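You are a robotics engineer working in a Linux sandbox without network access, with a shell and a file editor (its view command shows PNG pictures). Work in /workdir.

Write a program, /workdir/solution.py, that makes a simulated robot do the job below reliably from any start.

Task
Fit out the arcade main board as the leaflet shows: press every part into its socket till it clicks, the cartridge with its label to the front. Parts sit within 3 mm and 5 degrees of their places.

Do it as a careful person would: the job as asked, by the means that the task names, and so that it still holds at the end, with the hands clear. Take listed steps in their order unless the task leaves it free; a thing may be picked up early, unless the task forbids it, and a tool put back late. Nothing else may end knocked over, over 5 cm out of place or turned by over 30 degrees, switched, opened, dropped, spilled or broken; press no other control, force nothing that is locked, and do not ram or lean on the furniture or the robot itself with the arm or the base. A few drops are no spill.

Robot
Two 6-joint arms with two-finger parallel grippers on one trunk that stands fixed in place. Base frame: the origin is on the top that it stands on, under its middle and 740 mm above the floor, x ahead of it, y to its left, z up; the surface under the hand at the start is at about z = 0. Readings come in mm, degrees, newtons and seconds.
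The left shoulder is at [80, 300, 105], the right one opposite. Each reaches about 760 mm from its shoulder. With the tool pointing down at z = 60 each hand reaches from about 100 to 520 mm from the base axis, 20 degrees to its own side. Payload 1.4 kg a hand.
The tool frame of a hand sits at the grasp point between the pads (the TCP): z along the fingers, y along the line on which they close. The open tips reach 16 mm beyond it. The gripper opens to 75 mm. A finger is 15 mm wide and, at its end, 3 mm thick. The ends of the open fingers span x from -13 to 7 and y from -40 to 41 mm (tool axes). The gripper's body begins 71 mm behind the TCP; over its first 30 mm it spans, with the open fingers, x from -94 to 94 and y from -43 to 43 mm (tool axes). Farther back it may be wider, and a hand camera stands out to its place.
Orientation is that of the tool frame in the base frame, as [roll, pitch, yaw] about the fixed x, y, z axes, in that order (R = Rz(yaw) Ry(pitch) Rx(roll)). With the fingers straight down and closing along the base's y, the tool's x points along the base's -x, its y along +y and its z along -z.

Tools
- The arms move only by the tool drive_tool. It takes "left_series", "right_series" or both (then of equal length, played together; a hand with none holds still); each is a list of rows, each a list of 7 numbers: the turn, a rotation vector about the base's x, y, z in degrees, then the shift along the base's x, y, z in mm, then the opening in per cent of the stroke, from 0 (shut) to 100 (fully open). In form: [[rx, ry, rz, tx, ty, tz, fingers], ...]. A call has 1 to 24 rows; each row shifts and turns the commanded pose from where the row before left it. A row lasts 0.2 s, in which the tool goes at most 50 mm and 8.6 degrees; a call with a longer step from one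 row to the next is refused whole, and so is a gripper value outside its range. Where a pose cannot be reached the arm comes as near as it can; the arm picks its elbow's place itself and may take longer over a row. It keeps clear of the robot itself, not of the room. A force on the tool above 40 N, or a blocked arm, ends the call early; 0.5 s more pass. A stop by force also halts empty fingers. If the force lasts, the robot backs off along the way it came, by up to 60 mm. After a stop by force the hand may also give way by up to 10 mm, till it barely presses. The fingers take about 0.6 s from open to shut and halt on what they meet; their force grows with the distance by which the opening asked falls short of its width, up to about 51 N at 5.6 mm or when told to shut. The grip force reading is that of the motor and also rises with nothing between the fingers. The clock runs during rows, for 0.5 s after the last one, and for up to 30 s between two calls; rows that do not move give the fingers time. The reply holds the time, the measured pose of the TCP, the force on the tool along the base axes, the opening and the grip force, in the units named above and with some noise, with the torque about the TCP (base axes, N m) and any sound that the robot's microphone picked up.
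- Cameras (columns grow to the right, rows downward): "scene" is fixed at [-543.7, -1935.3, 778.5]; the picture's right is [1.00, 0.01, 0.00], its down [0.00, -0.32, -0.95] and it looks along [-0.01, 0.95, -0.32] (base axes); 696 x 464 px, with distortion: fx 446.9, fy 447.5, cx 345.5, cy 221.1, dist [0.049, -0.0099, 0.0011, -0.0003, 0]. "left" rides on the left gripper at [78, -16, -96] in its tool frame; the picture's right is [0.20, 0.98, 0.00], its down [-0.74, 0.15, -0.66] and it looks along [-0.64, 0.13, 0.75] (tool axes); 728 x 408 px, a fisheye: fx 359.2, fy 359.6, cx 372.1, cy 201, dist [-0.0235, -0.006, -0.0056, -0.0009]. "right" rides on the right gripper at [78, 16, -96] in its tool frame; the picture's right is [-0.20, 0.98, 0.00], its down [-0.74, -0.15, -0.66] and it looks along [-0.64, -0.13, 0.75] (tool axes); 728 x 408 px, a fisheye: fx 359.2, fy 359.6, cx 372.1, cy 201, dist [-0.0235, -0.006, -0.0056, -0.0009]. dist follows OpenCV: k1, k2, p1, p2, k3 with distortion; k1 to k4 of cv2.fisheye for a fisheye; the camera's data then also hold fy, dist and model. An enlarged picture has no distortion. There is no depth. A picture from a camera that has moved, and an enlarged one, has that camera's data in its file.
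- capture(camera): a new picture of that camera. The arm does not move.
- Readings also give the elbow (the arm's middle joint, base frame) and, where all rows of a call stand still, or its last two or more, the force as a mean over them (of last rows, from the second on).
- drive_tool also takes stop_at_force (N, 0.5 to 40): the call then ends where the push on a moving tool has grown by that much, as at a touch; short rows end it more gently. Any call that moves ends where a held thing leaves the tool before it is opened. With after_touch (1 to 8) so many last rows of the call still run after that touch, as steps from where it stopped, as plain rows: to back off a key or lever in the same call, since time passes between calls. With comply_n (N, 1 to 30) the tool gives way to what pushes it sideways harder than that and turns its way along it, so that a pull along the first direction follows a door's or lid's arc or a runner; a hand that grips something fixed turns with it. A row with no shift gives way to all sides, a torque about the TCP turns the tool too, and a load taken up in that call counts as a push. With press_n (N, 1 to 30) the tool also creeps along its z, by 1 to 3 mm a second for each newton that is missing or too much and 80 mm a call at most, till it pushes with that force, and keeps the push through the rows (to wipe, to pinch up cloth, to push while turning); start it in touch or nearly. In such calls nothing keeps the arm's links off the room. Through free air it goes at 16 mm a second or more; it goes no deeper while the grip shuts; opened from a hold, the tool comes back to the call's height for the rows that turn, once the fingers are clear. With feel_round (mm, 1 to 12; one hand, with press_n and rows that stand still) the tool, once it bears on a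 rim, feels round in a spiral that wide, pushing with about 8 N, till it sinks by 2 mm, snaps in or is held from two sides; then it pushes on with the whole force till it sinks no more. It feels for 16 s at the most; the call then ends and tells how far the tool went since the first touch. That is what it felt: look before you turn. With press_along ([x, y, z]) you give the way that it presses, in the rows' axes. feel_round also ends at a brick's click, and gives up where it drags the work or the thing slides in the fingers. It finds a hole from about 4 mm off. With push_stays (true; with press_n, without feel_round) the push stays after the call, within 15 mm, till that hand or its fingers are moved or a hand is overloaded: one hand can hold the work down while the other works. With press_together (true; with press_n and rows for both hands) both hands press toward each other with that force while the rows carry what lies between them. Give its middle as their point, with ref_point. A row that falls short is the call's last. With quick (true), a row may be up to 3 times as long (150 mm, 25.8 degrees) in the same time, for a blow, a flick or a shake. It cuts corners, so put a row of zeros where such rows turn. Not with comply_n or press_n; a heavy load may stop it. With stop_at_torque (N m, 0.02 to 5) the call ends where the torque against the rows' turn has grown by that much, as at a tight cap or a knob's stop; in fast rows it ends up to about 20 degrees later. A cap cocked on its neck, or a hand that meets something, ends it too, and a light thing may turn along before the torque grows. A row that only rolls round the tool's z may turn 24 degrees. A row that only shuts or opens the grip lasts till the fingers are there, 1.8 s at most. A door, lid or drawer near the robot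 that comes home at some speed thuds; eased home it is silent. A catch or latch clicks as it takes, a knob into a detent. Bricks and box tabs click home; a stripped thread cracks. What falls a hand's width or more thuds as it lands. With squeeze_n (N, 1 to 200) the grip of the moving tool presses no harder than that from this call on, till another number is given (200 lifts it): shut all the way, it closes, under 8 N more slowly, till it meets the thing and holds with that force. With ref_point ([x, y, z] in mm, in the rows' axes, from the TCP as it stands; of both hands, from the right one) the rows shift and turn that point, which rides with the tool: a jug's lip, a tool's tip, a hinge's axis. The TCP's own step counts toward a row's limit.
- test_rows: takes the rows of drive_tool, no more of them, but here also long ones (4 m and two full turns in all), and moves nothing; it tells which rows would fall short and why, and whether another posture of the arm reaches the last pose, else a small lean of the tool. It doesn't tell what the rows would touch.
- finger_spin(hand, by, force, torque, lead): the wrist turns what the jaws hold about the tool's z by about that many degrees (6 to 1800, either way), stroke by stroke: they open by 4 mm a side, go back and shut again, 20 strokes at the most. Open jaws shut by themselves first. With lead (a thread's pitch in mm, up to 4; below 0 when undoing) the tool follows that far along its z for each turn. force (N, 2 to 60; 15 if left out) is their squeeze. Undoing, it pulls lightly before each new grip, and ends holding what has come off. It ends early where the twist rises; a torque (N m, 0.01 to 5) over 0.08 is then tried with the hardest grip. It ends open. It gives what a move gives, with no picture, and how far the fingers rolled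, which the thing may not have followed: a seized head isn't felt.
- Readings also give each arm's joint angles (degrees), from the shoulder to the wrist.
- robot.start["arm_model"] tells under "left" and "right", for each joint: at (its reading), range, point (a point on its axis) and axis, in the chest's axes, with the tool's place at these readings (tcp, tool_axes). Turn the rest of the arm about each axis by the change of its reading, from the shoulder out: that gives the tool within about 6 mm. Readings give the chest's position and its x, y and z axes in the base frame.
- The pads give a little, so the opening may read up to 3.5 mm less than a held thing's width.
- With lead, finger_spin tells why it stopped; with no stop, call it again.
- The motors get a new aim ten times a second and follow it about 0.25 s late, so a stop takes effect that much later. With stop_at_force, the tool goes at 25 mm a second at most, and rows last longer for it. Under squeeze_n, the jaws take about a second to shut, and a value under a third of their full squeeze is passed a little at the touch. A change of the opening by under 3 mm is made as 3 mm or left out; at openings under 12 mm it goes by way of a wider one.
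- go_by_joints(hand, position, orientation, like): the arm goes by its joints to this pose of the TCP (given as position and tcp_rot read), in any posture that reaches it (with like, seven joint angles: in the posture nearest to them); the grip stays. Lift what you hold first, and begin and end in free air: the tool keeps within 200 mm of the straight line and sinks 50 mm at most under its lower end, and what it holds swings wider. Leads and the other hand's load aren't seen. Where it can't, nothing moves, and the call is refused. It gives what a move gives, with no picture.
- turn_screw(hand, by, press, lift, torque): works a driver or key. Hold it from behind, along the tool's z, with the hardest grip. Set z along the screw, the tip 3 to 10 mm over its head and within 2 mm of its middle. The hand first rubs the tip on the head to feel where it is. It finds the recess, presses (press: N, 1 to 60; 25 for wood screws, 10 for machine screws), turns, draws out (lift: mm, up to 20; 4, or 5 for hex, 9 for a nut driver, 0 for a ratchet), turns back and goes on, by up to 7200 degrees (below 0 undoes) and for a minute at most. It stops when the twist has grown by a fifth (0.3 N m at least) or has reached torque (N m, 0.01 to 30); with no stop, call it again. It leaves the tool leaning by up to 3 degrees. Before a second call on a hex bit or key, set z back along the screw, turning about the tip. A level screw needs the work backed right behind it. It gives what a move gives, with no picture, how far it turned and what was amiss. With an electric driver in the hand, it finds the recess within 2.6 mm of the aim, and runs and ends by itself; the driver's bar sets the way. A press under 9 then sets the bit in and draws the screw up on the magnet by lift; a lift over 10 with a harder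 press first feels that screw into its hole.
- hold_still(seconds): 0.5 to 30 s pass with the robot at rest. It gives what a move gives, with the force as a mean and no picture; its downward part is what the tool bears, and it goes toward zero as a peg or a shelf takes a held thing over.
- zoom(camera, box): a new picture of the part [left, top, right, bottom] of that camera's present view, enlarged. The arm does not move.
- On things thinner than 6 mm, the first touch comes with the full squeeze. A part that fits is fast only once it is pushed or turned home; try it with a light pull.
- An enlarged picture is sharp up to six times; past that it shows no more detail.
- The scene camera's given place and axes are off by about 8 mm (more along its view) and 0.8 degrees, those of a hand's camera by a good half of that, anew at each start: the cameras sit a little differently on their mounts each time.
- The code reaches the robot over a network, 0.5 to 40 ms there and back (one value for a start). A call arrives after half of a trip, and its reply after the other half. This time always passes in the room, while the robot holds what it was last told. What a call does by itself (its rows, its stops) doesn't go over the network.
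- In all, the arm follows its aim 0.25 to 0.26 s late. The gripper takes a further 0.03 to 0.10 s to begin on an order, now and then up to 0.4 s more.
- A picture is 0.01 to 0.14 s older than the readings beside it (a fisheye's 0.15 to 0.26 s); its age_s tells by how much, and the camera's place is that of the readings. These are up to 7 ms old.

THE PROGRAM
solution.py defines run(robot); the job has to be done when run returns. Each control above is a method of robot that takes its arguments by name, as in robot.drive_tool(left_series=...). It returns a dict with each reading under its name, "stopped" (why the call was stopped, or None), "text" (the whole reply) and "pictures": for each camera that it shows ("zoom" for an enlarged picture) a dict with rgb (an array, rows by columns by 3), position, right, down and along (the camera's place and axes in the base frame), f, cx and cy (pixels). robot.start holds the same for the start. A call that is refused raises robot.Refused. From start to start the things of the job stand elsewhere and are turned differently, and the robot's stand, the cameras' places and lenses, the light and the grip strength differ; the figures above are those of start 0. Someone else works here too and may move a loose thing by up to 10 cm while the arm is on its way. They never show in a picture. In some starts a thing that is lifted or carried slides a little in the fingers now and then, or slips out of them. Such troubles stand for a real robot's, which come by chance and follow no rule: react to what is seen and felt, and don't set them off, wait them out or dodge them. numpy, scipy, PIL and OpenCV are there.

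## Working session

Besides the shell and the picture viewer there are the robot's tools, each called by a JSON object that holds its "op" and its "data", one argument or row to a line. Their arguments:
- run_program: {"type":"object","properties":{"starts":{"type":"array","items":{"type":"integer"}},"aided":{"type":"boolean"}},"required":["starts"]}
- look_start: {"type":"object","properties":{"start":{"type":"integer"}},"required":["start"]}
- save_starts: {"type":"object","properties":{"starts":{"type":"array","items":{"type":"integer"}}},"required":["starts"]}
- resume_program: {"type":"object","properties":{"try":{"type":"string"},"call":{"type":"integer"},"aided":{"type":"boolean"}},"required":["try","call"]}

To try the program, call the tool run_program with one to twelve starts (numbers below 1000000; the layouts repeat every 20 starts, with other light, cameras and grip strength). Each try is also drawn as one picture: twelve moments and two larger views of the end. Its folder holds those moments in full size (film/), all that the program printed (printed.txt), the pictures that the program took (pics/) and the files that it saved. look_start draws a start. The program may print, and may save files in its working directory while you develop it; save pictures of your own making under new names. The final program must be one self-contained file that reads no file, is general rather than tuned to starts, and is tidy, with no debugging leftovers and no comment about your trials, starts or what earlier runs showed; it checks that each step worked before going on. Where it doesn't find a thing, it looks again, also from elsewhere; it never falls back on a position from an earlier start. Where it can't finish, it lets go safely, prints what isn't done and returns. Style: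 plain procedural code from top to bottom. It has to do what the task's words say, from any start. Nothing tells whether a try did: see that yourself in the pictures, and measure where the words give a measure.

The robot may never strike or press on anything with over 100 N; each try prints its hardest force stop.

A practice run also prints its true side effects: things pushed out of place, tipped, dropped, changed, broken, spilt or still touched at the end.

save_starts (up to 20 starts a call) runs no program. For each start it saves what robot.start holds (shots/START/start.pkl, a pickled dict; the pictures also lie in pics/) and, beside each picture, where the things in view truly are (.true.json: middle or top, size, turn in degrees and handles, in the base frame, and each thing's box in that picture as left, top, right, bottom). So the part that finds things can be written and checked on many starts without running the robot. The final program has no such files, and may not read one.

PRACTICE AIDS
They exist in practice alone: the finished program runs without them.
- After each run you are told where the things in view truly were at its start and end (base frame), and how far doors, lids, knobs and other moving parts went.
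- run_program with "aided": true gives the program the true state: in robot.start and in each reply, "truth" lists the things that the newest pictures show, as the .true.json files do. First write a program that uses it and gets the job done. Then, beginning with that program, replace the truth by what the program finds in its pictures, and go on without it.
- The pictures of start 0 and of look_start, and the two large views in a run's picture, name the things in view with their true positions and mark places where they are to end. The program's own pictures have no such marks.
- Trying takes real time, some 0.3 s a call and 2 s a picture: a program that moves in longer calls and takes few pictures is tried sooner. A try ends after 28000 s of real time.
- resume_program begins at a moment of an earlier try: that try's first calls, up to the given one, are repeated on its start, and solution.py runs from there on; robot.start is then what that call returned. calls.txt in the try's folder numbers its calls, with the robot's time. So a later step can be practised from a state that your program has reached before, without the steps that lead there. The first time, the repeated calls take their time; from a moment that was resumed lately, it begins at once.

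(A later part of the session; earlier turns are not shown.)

View /tmp/sheet_83.png

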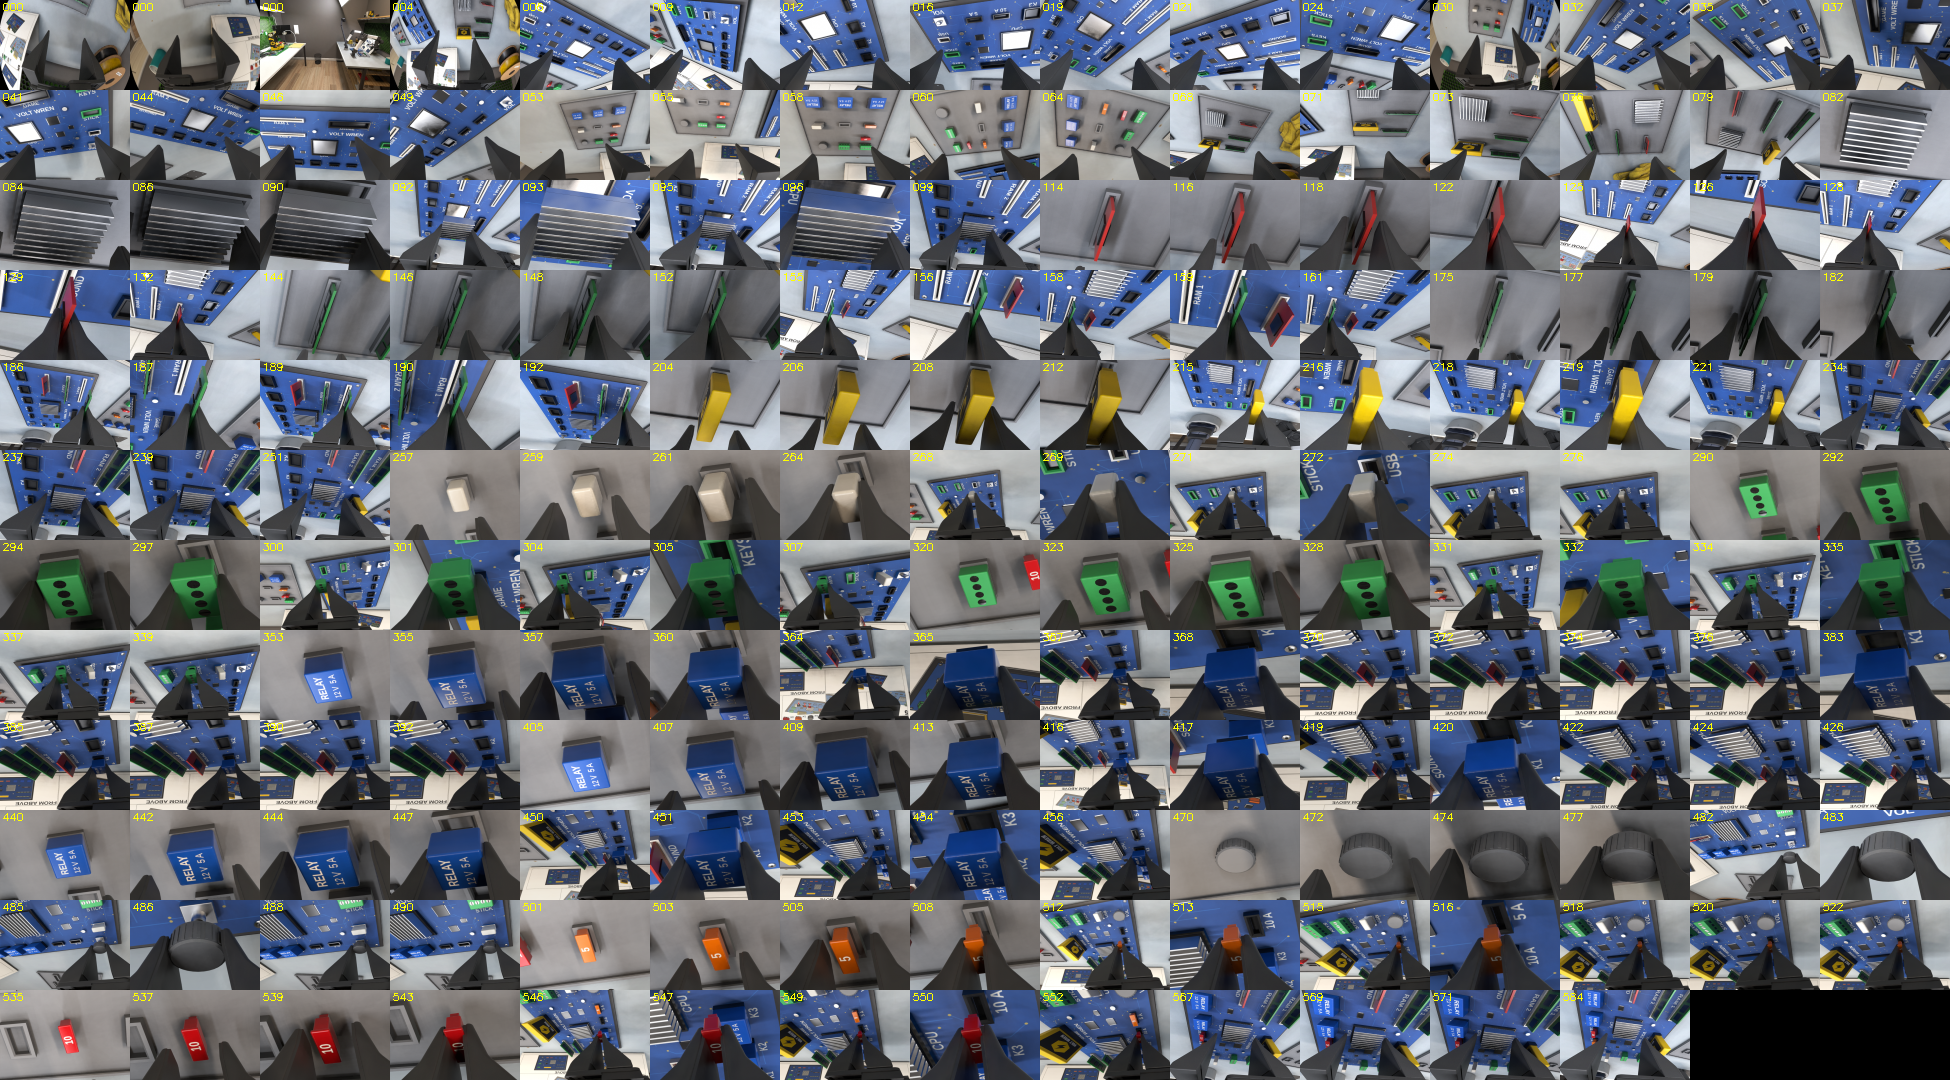

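View /tmp/sheet_144.png

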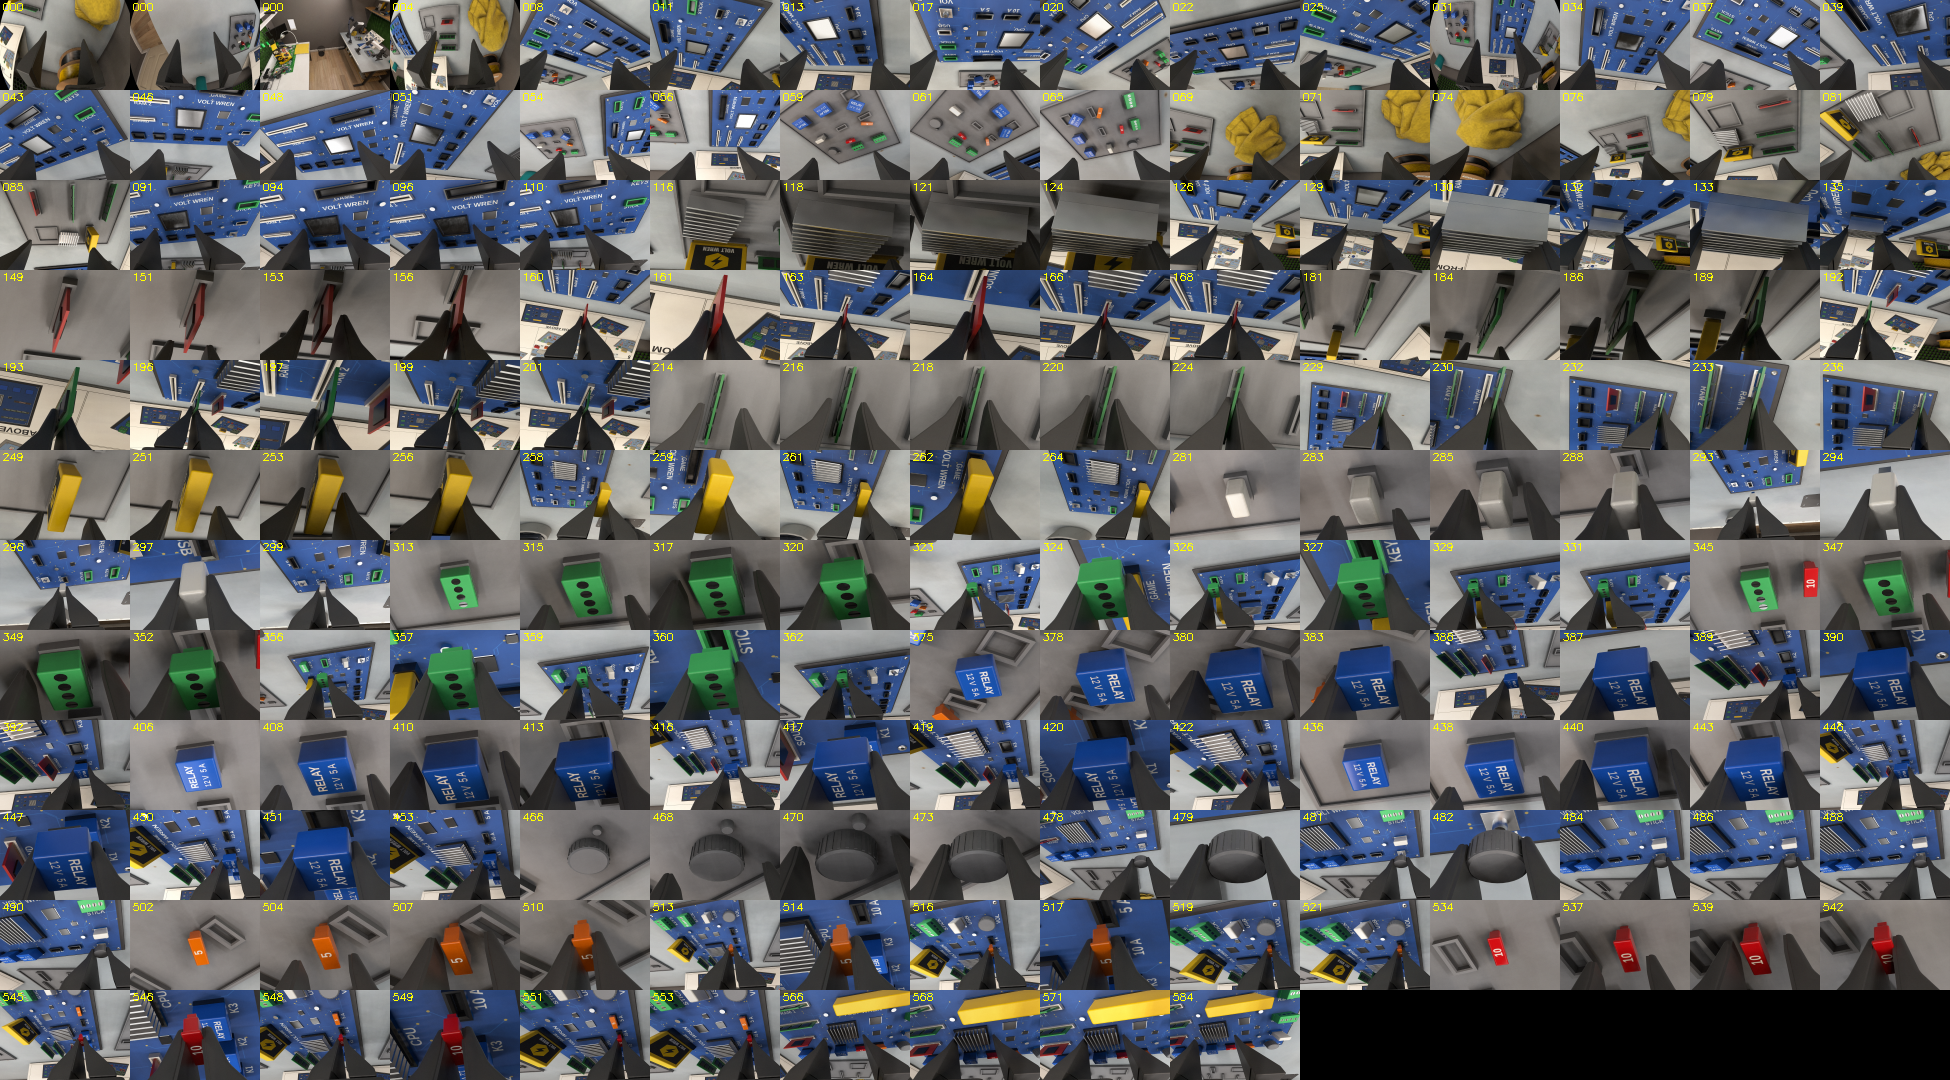

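View /tmp/sheet_86.png

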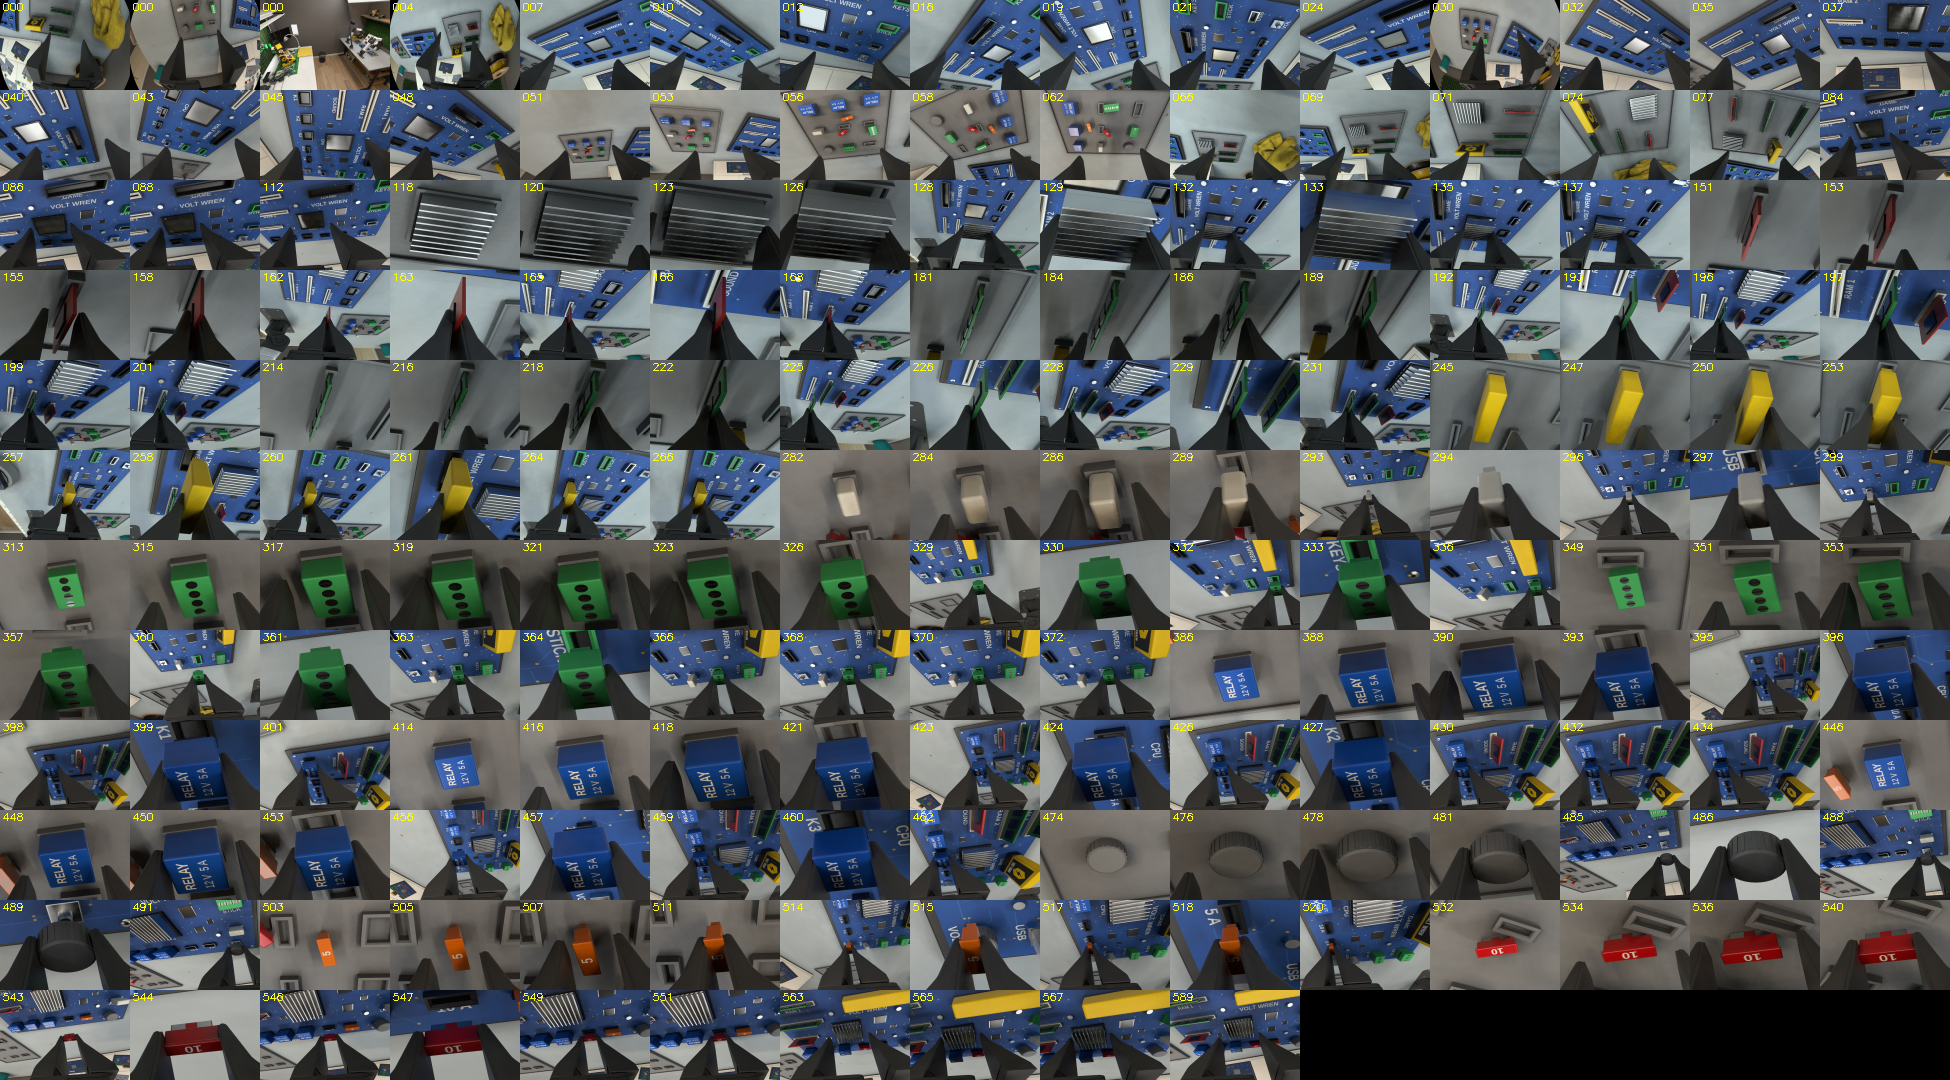

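View /tmp/sheet_89.png

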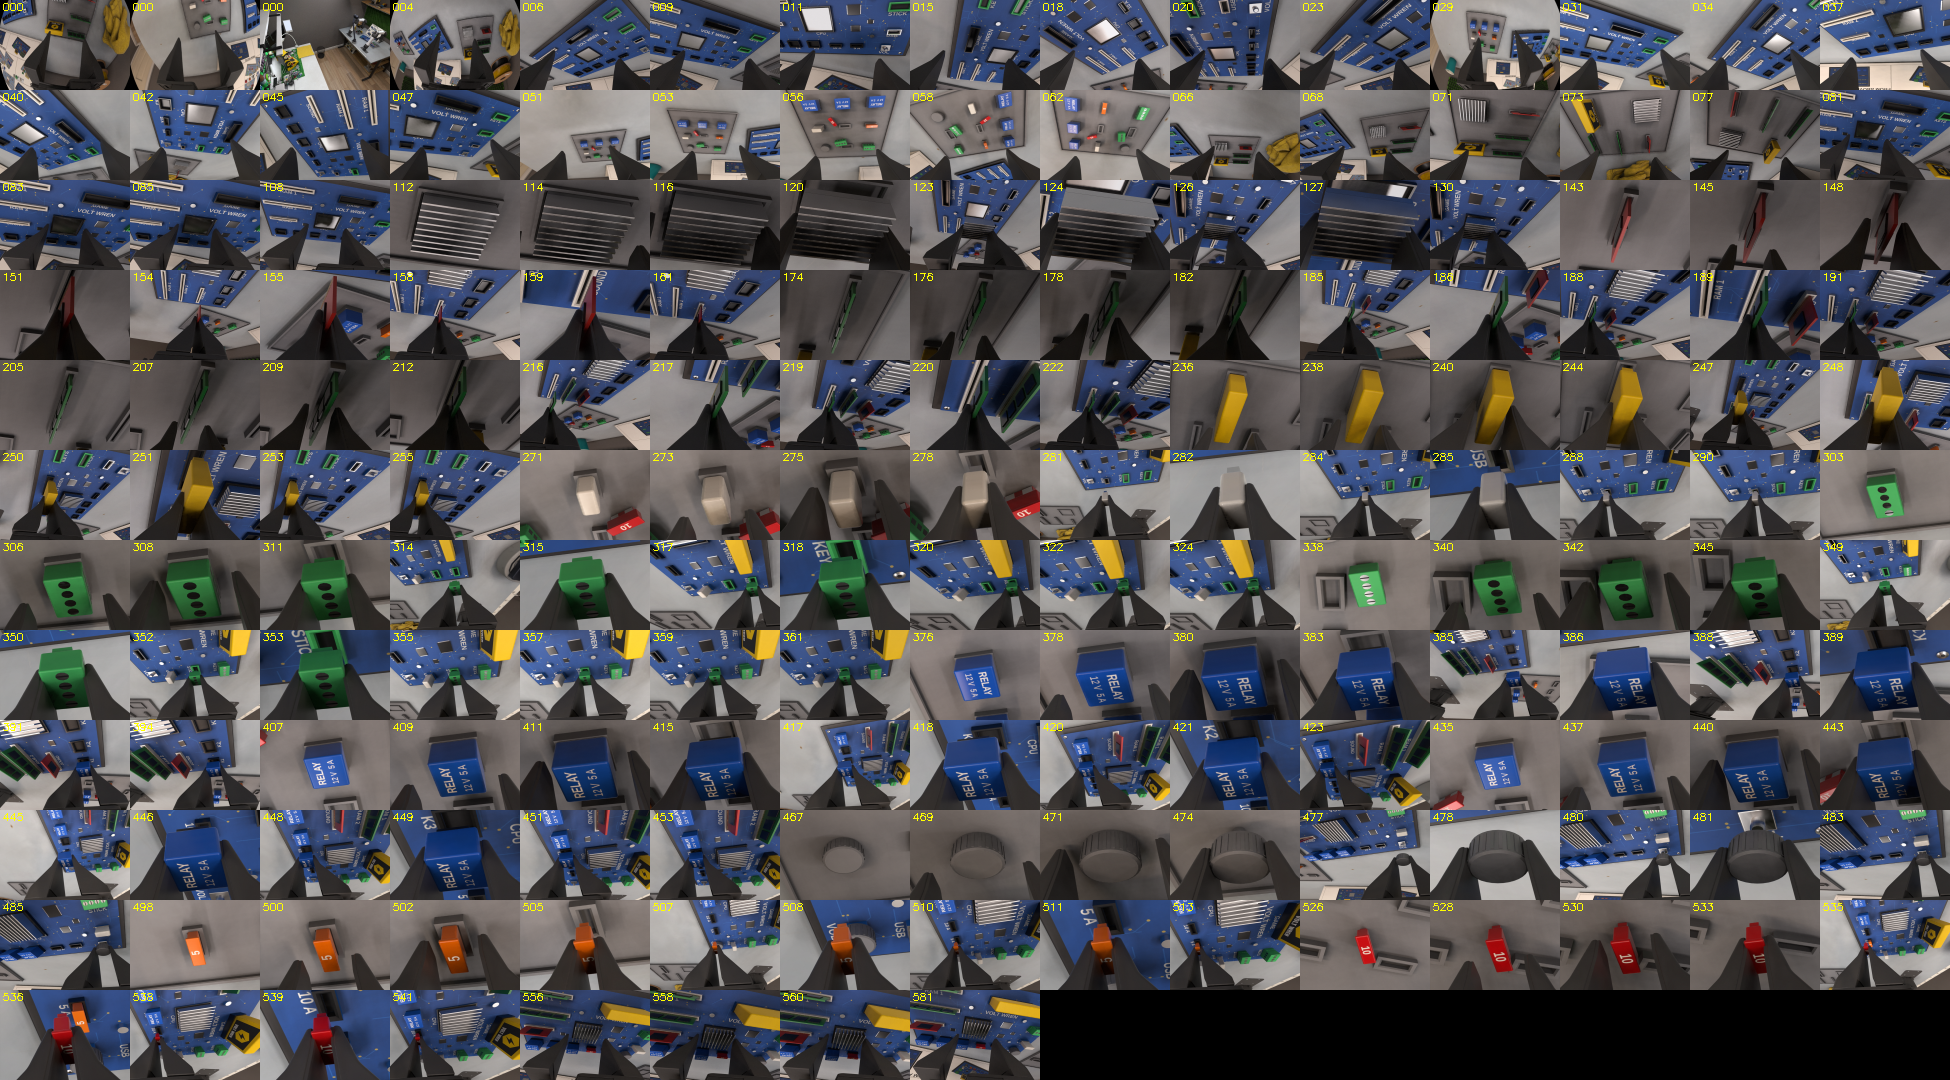

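View /tmp/sheet_94.png

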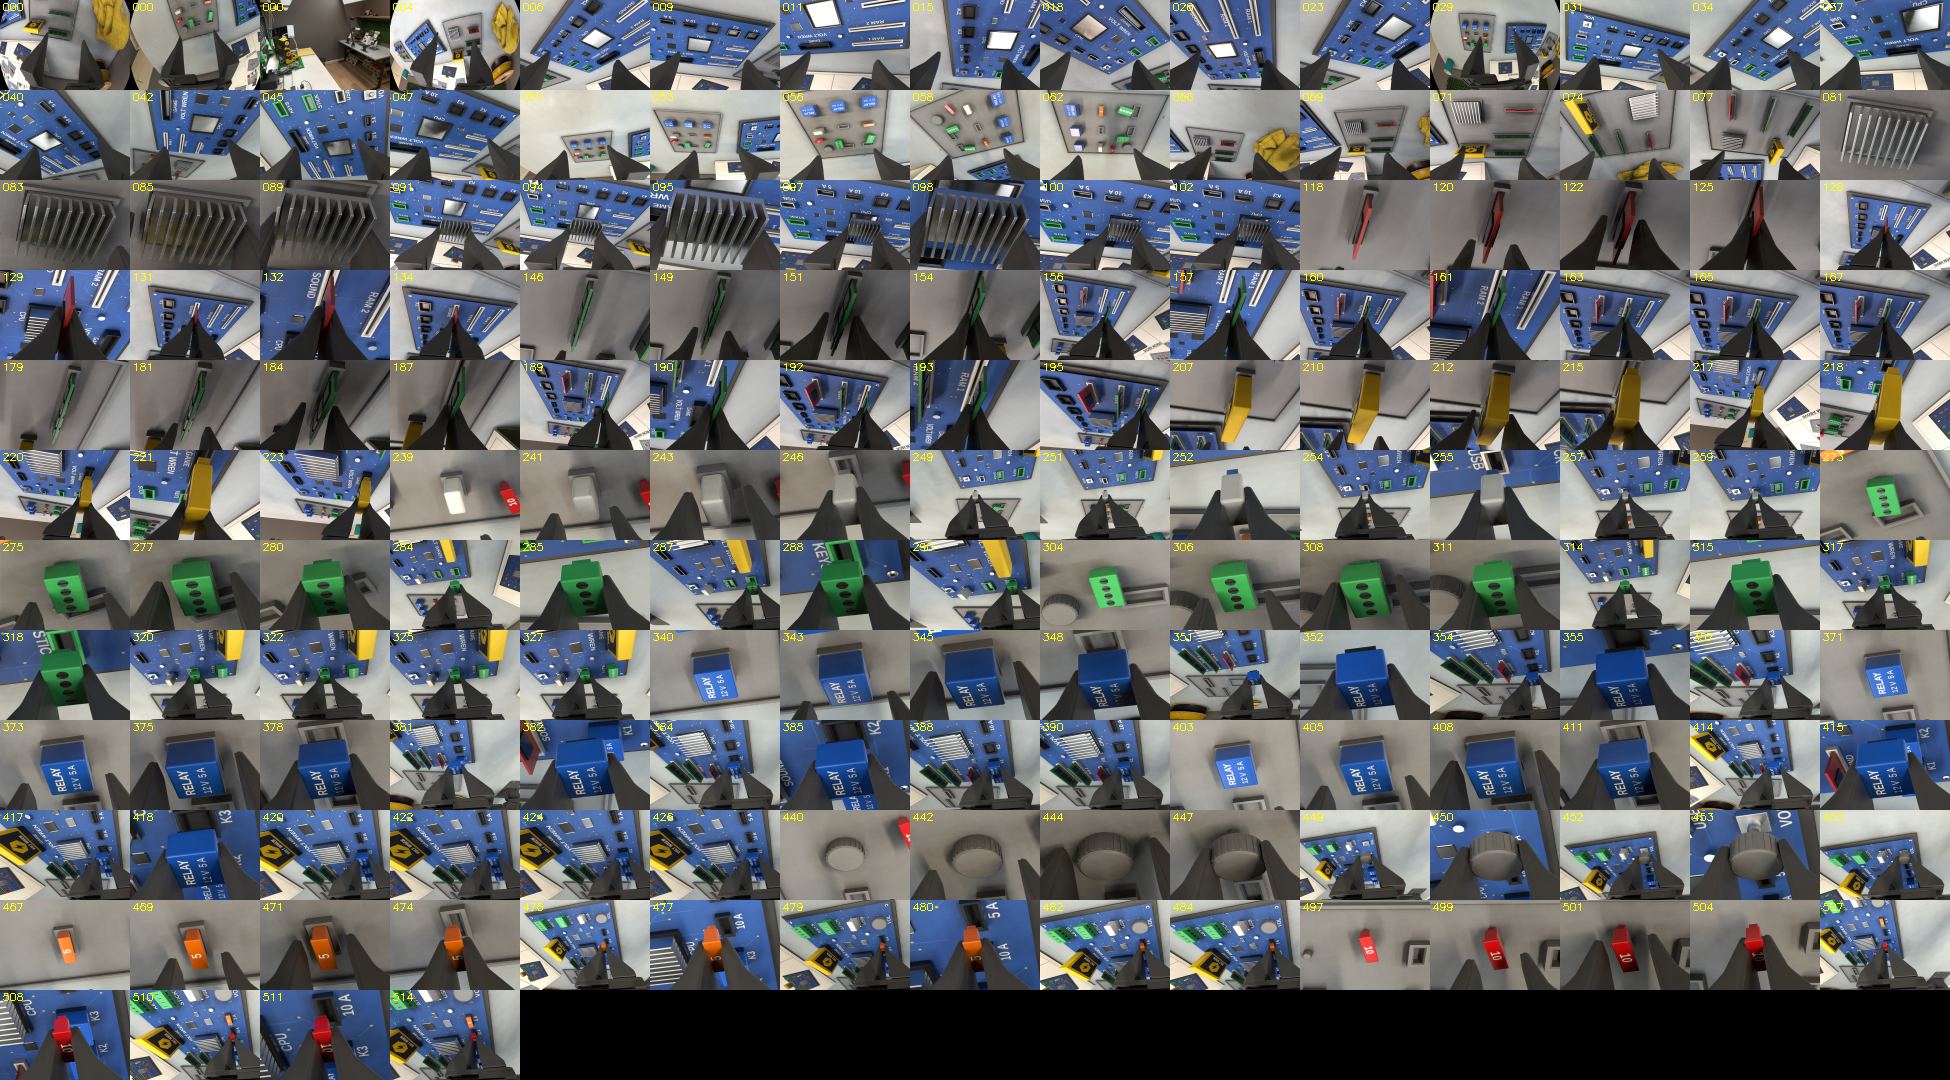

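View /tmp/sheet_100.png

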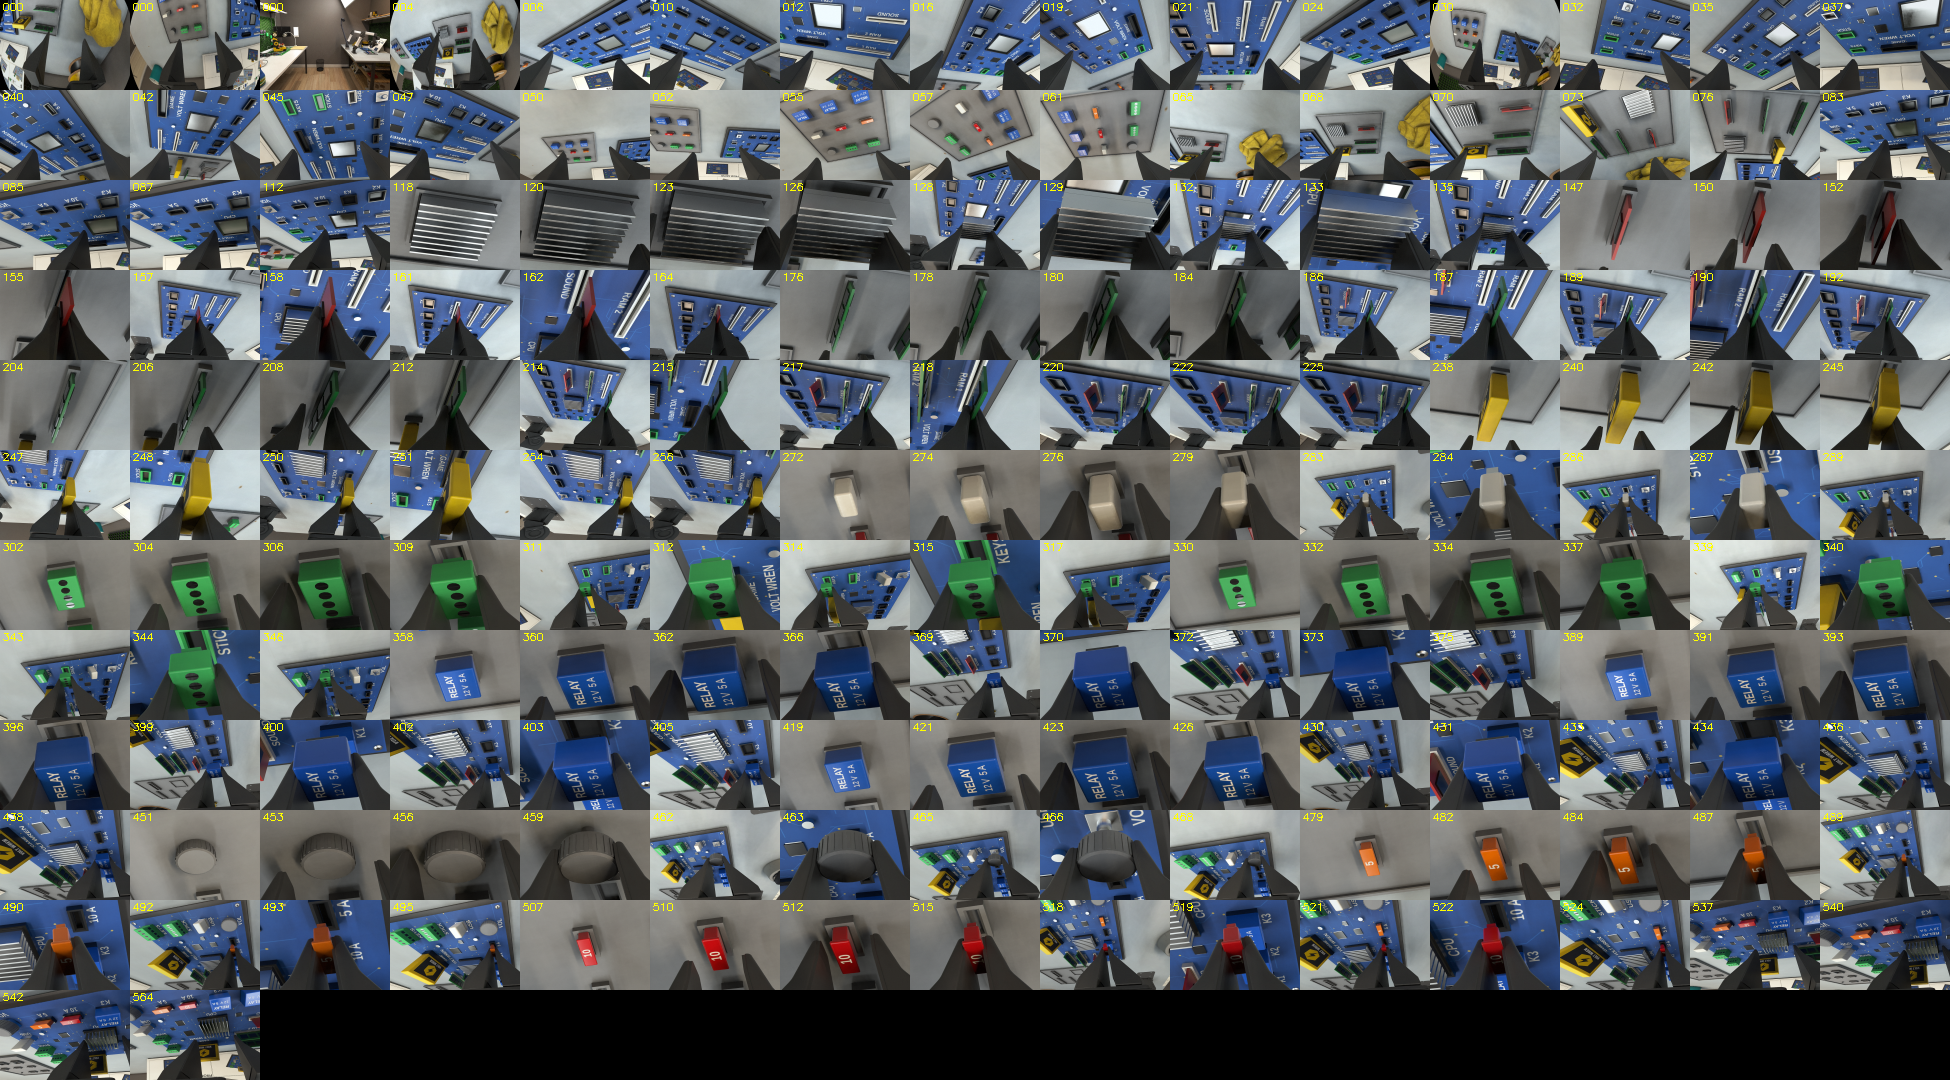

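View /tmp/sheet_85.png

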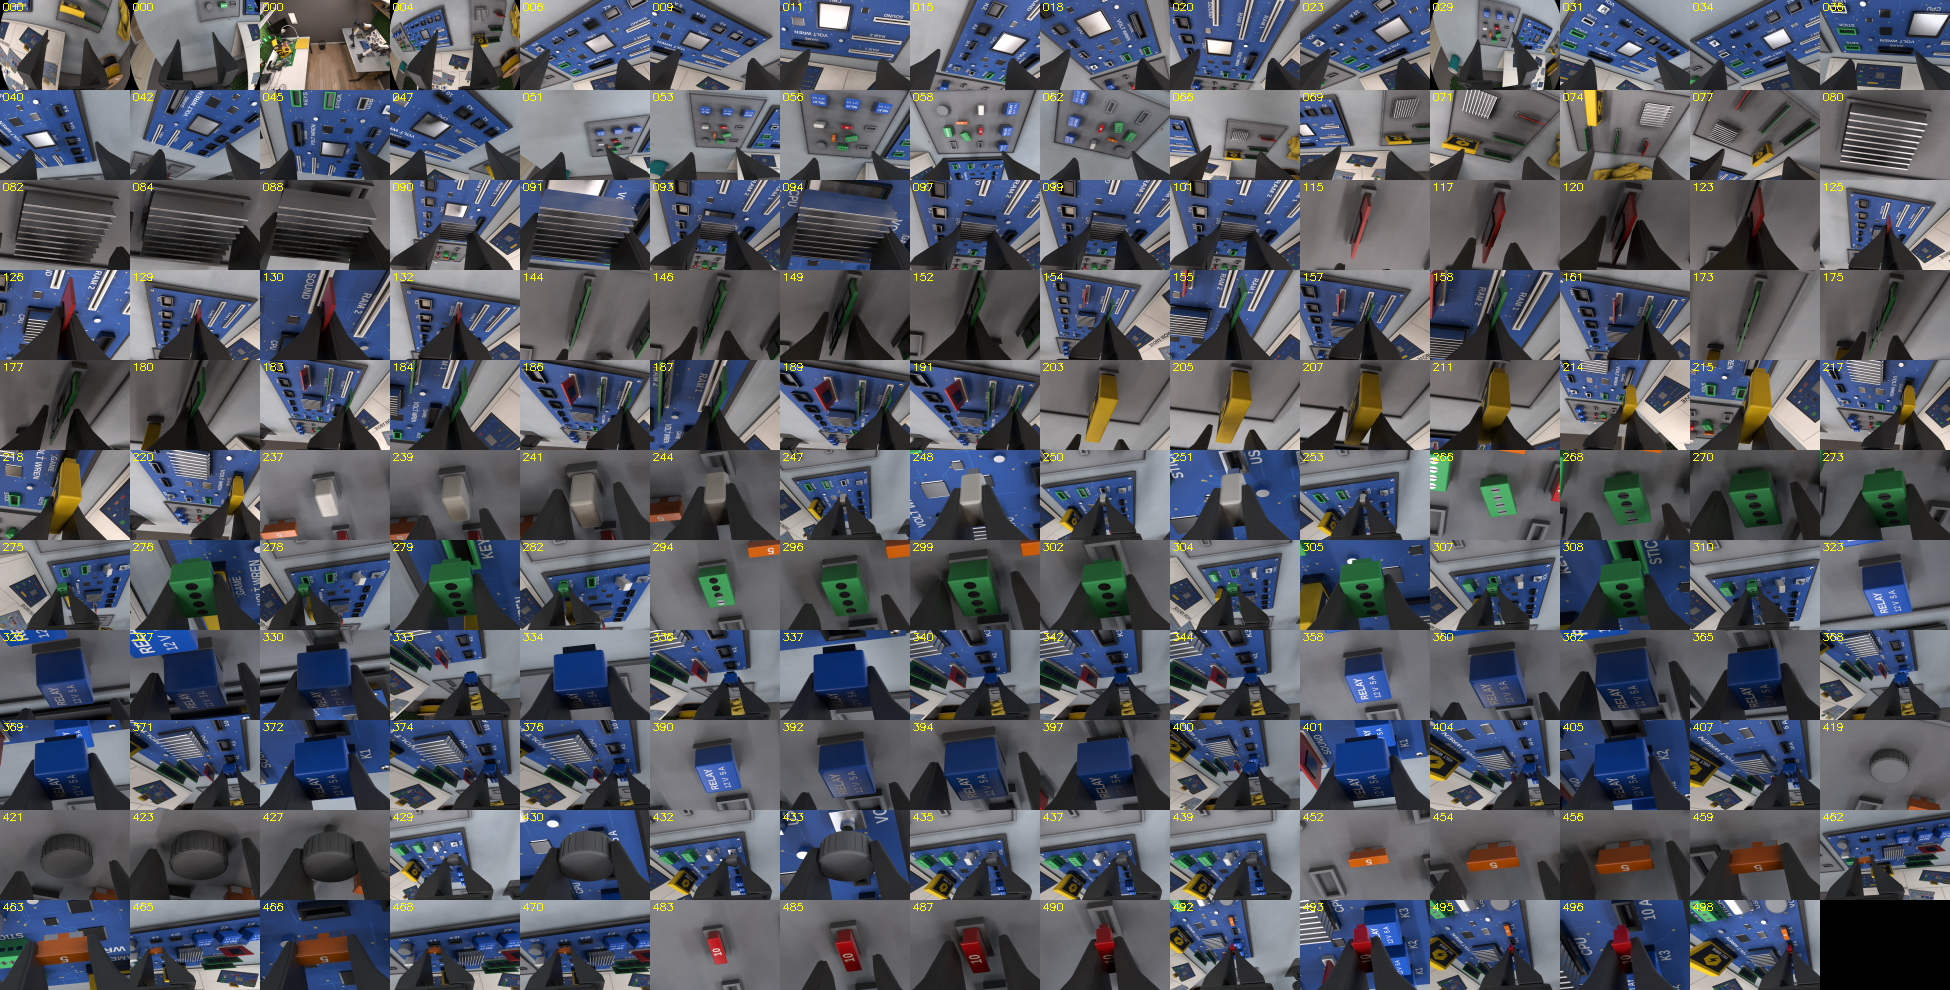

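View /tmp/sheet_92.png

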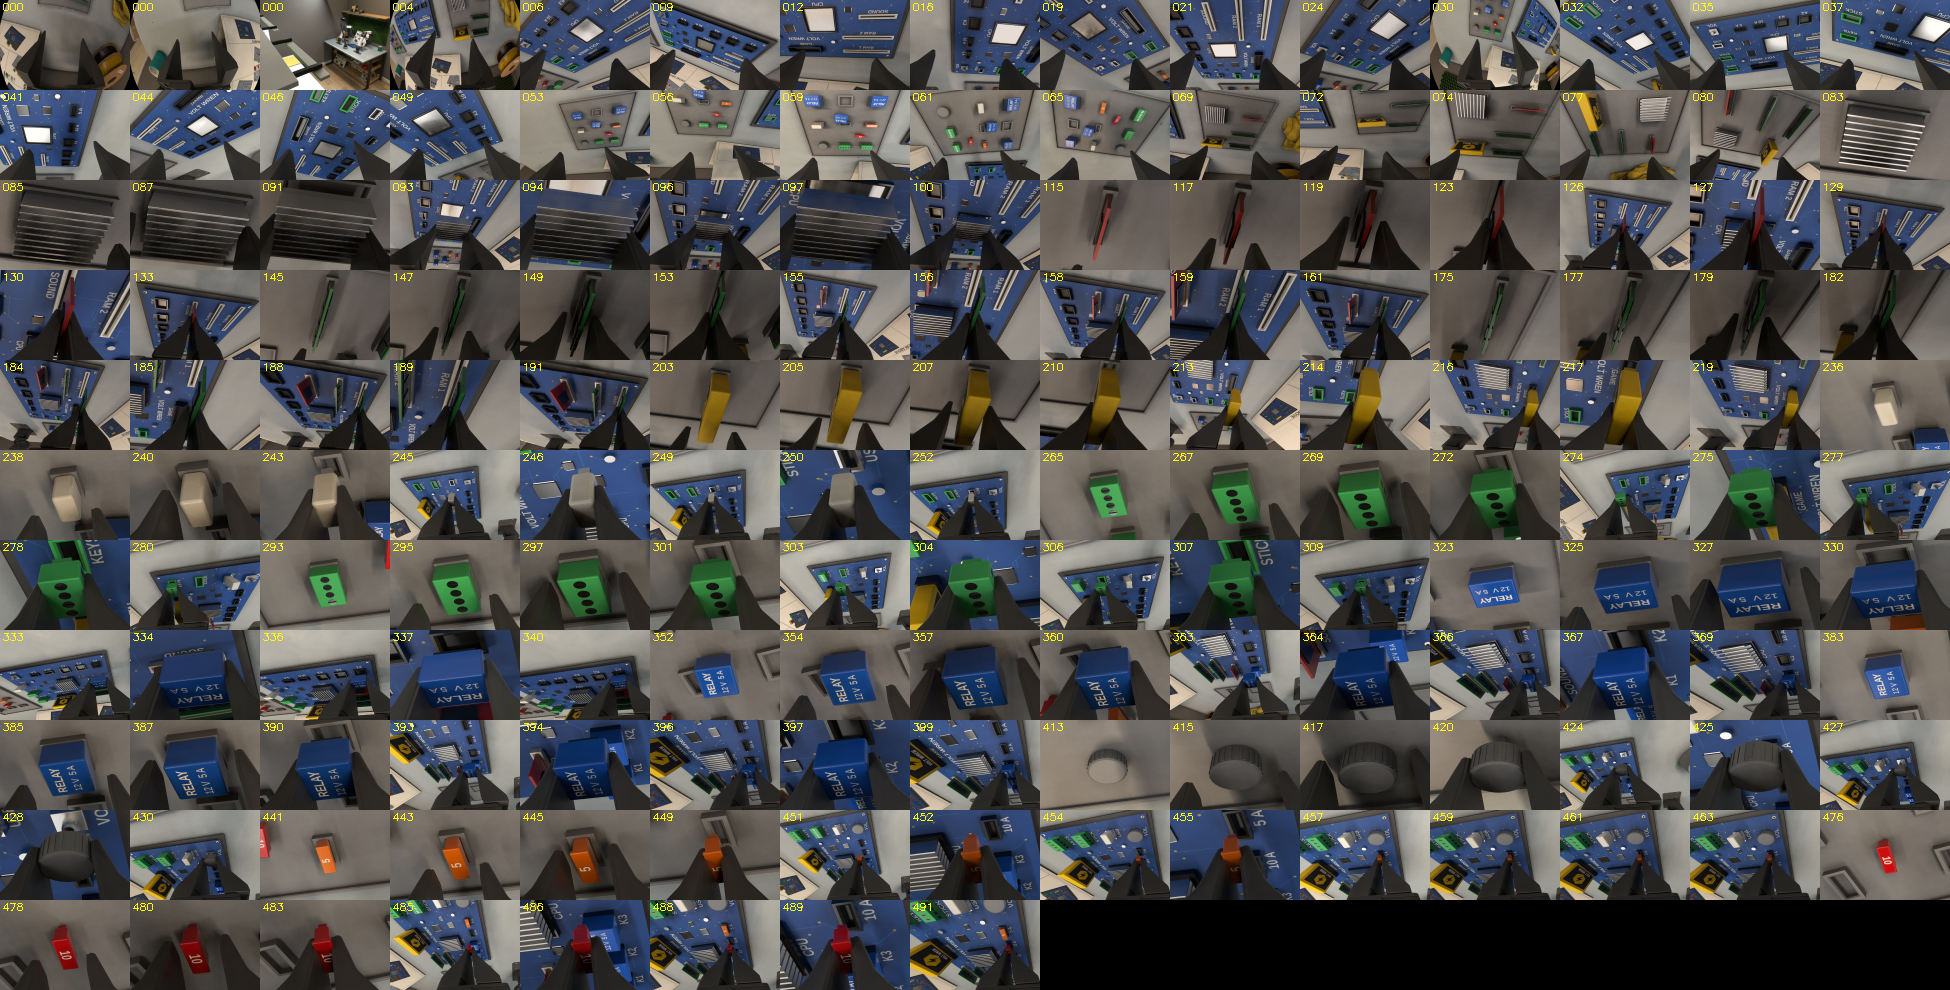

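View /tmp/sheet_97.png

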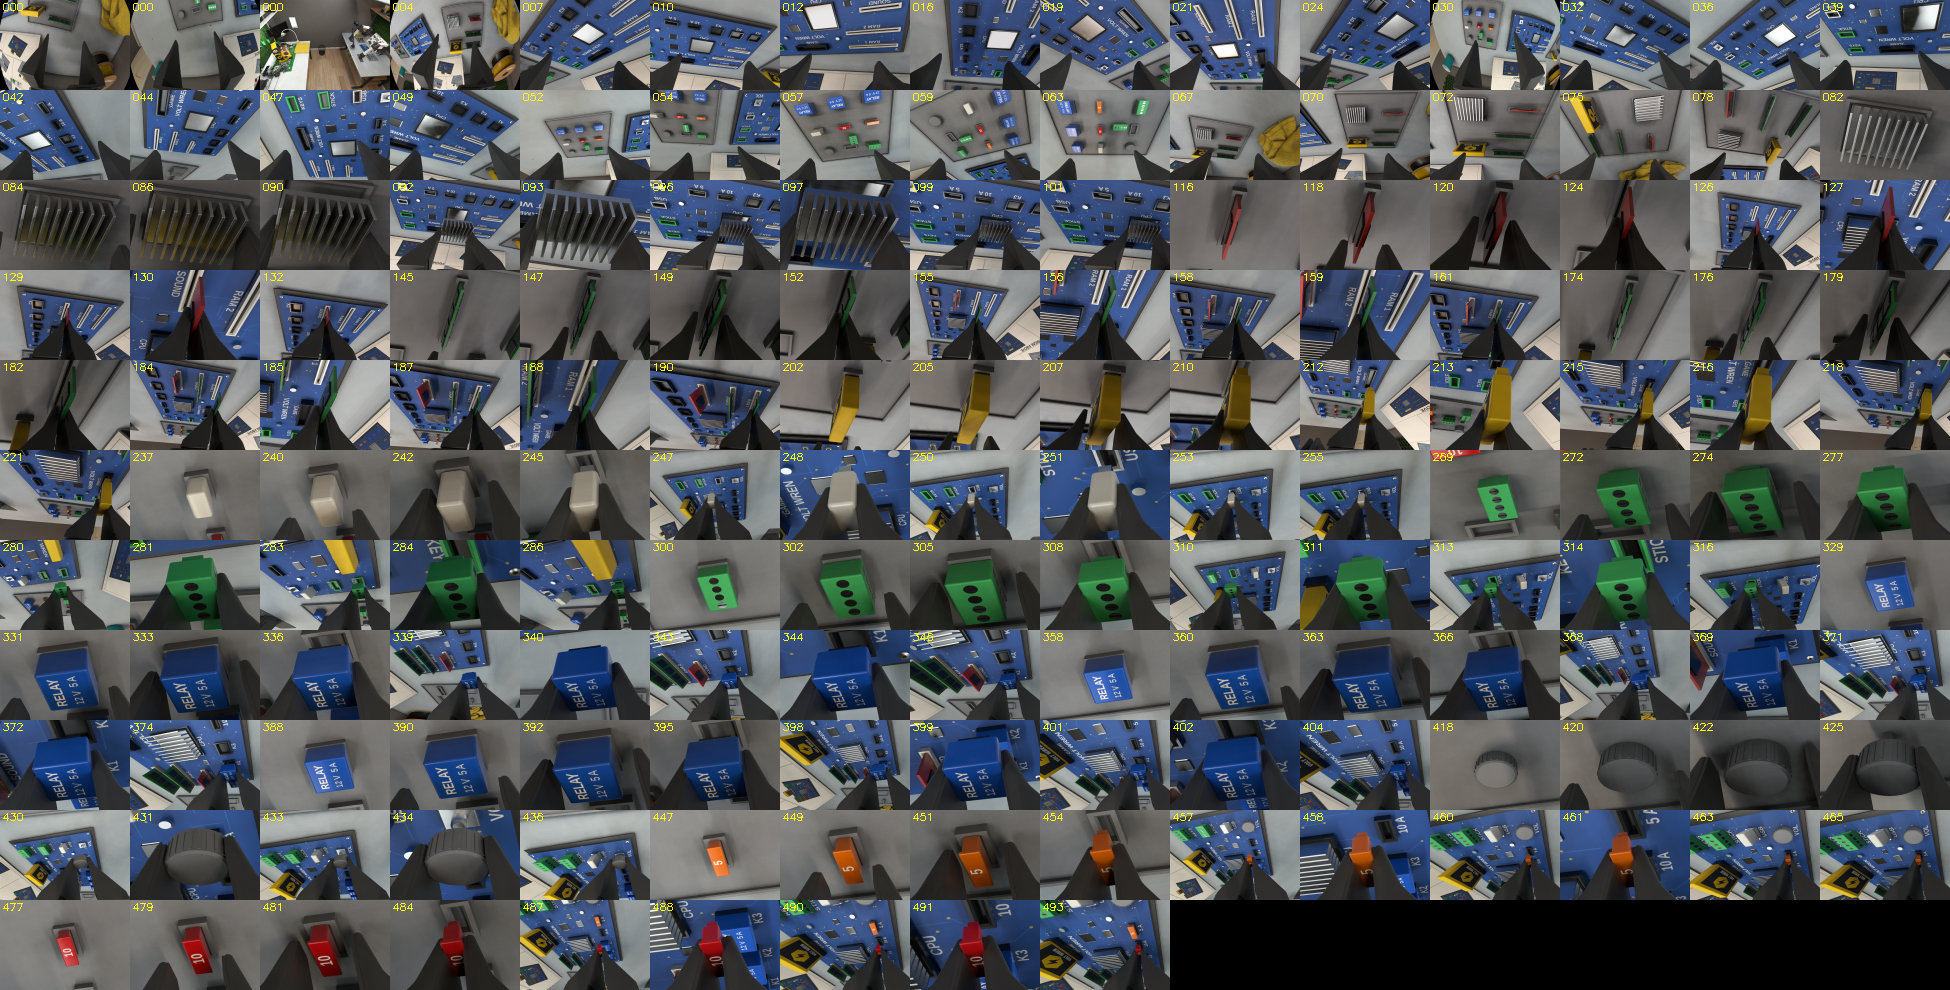

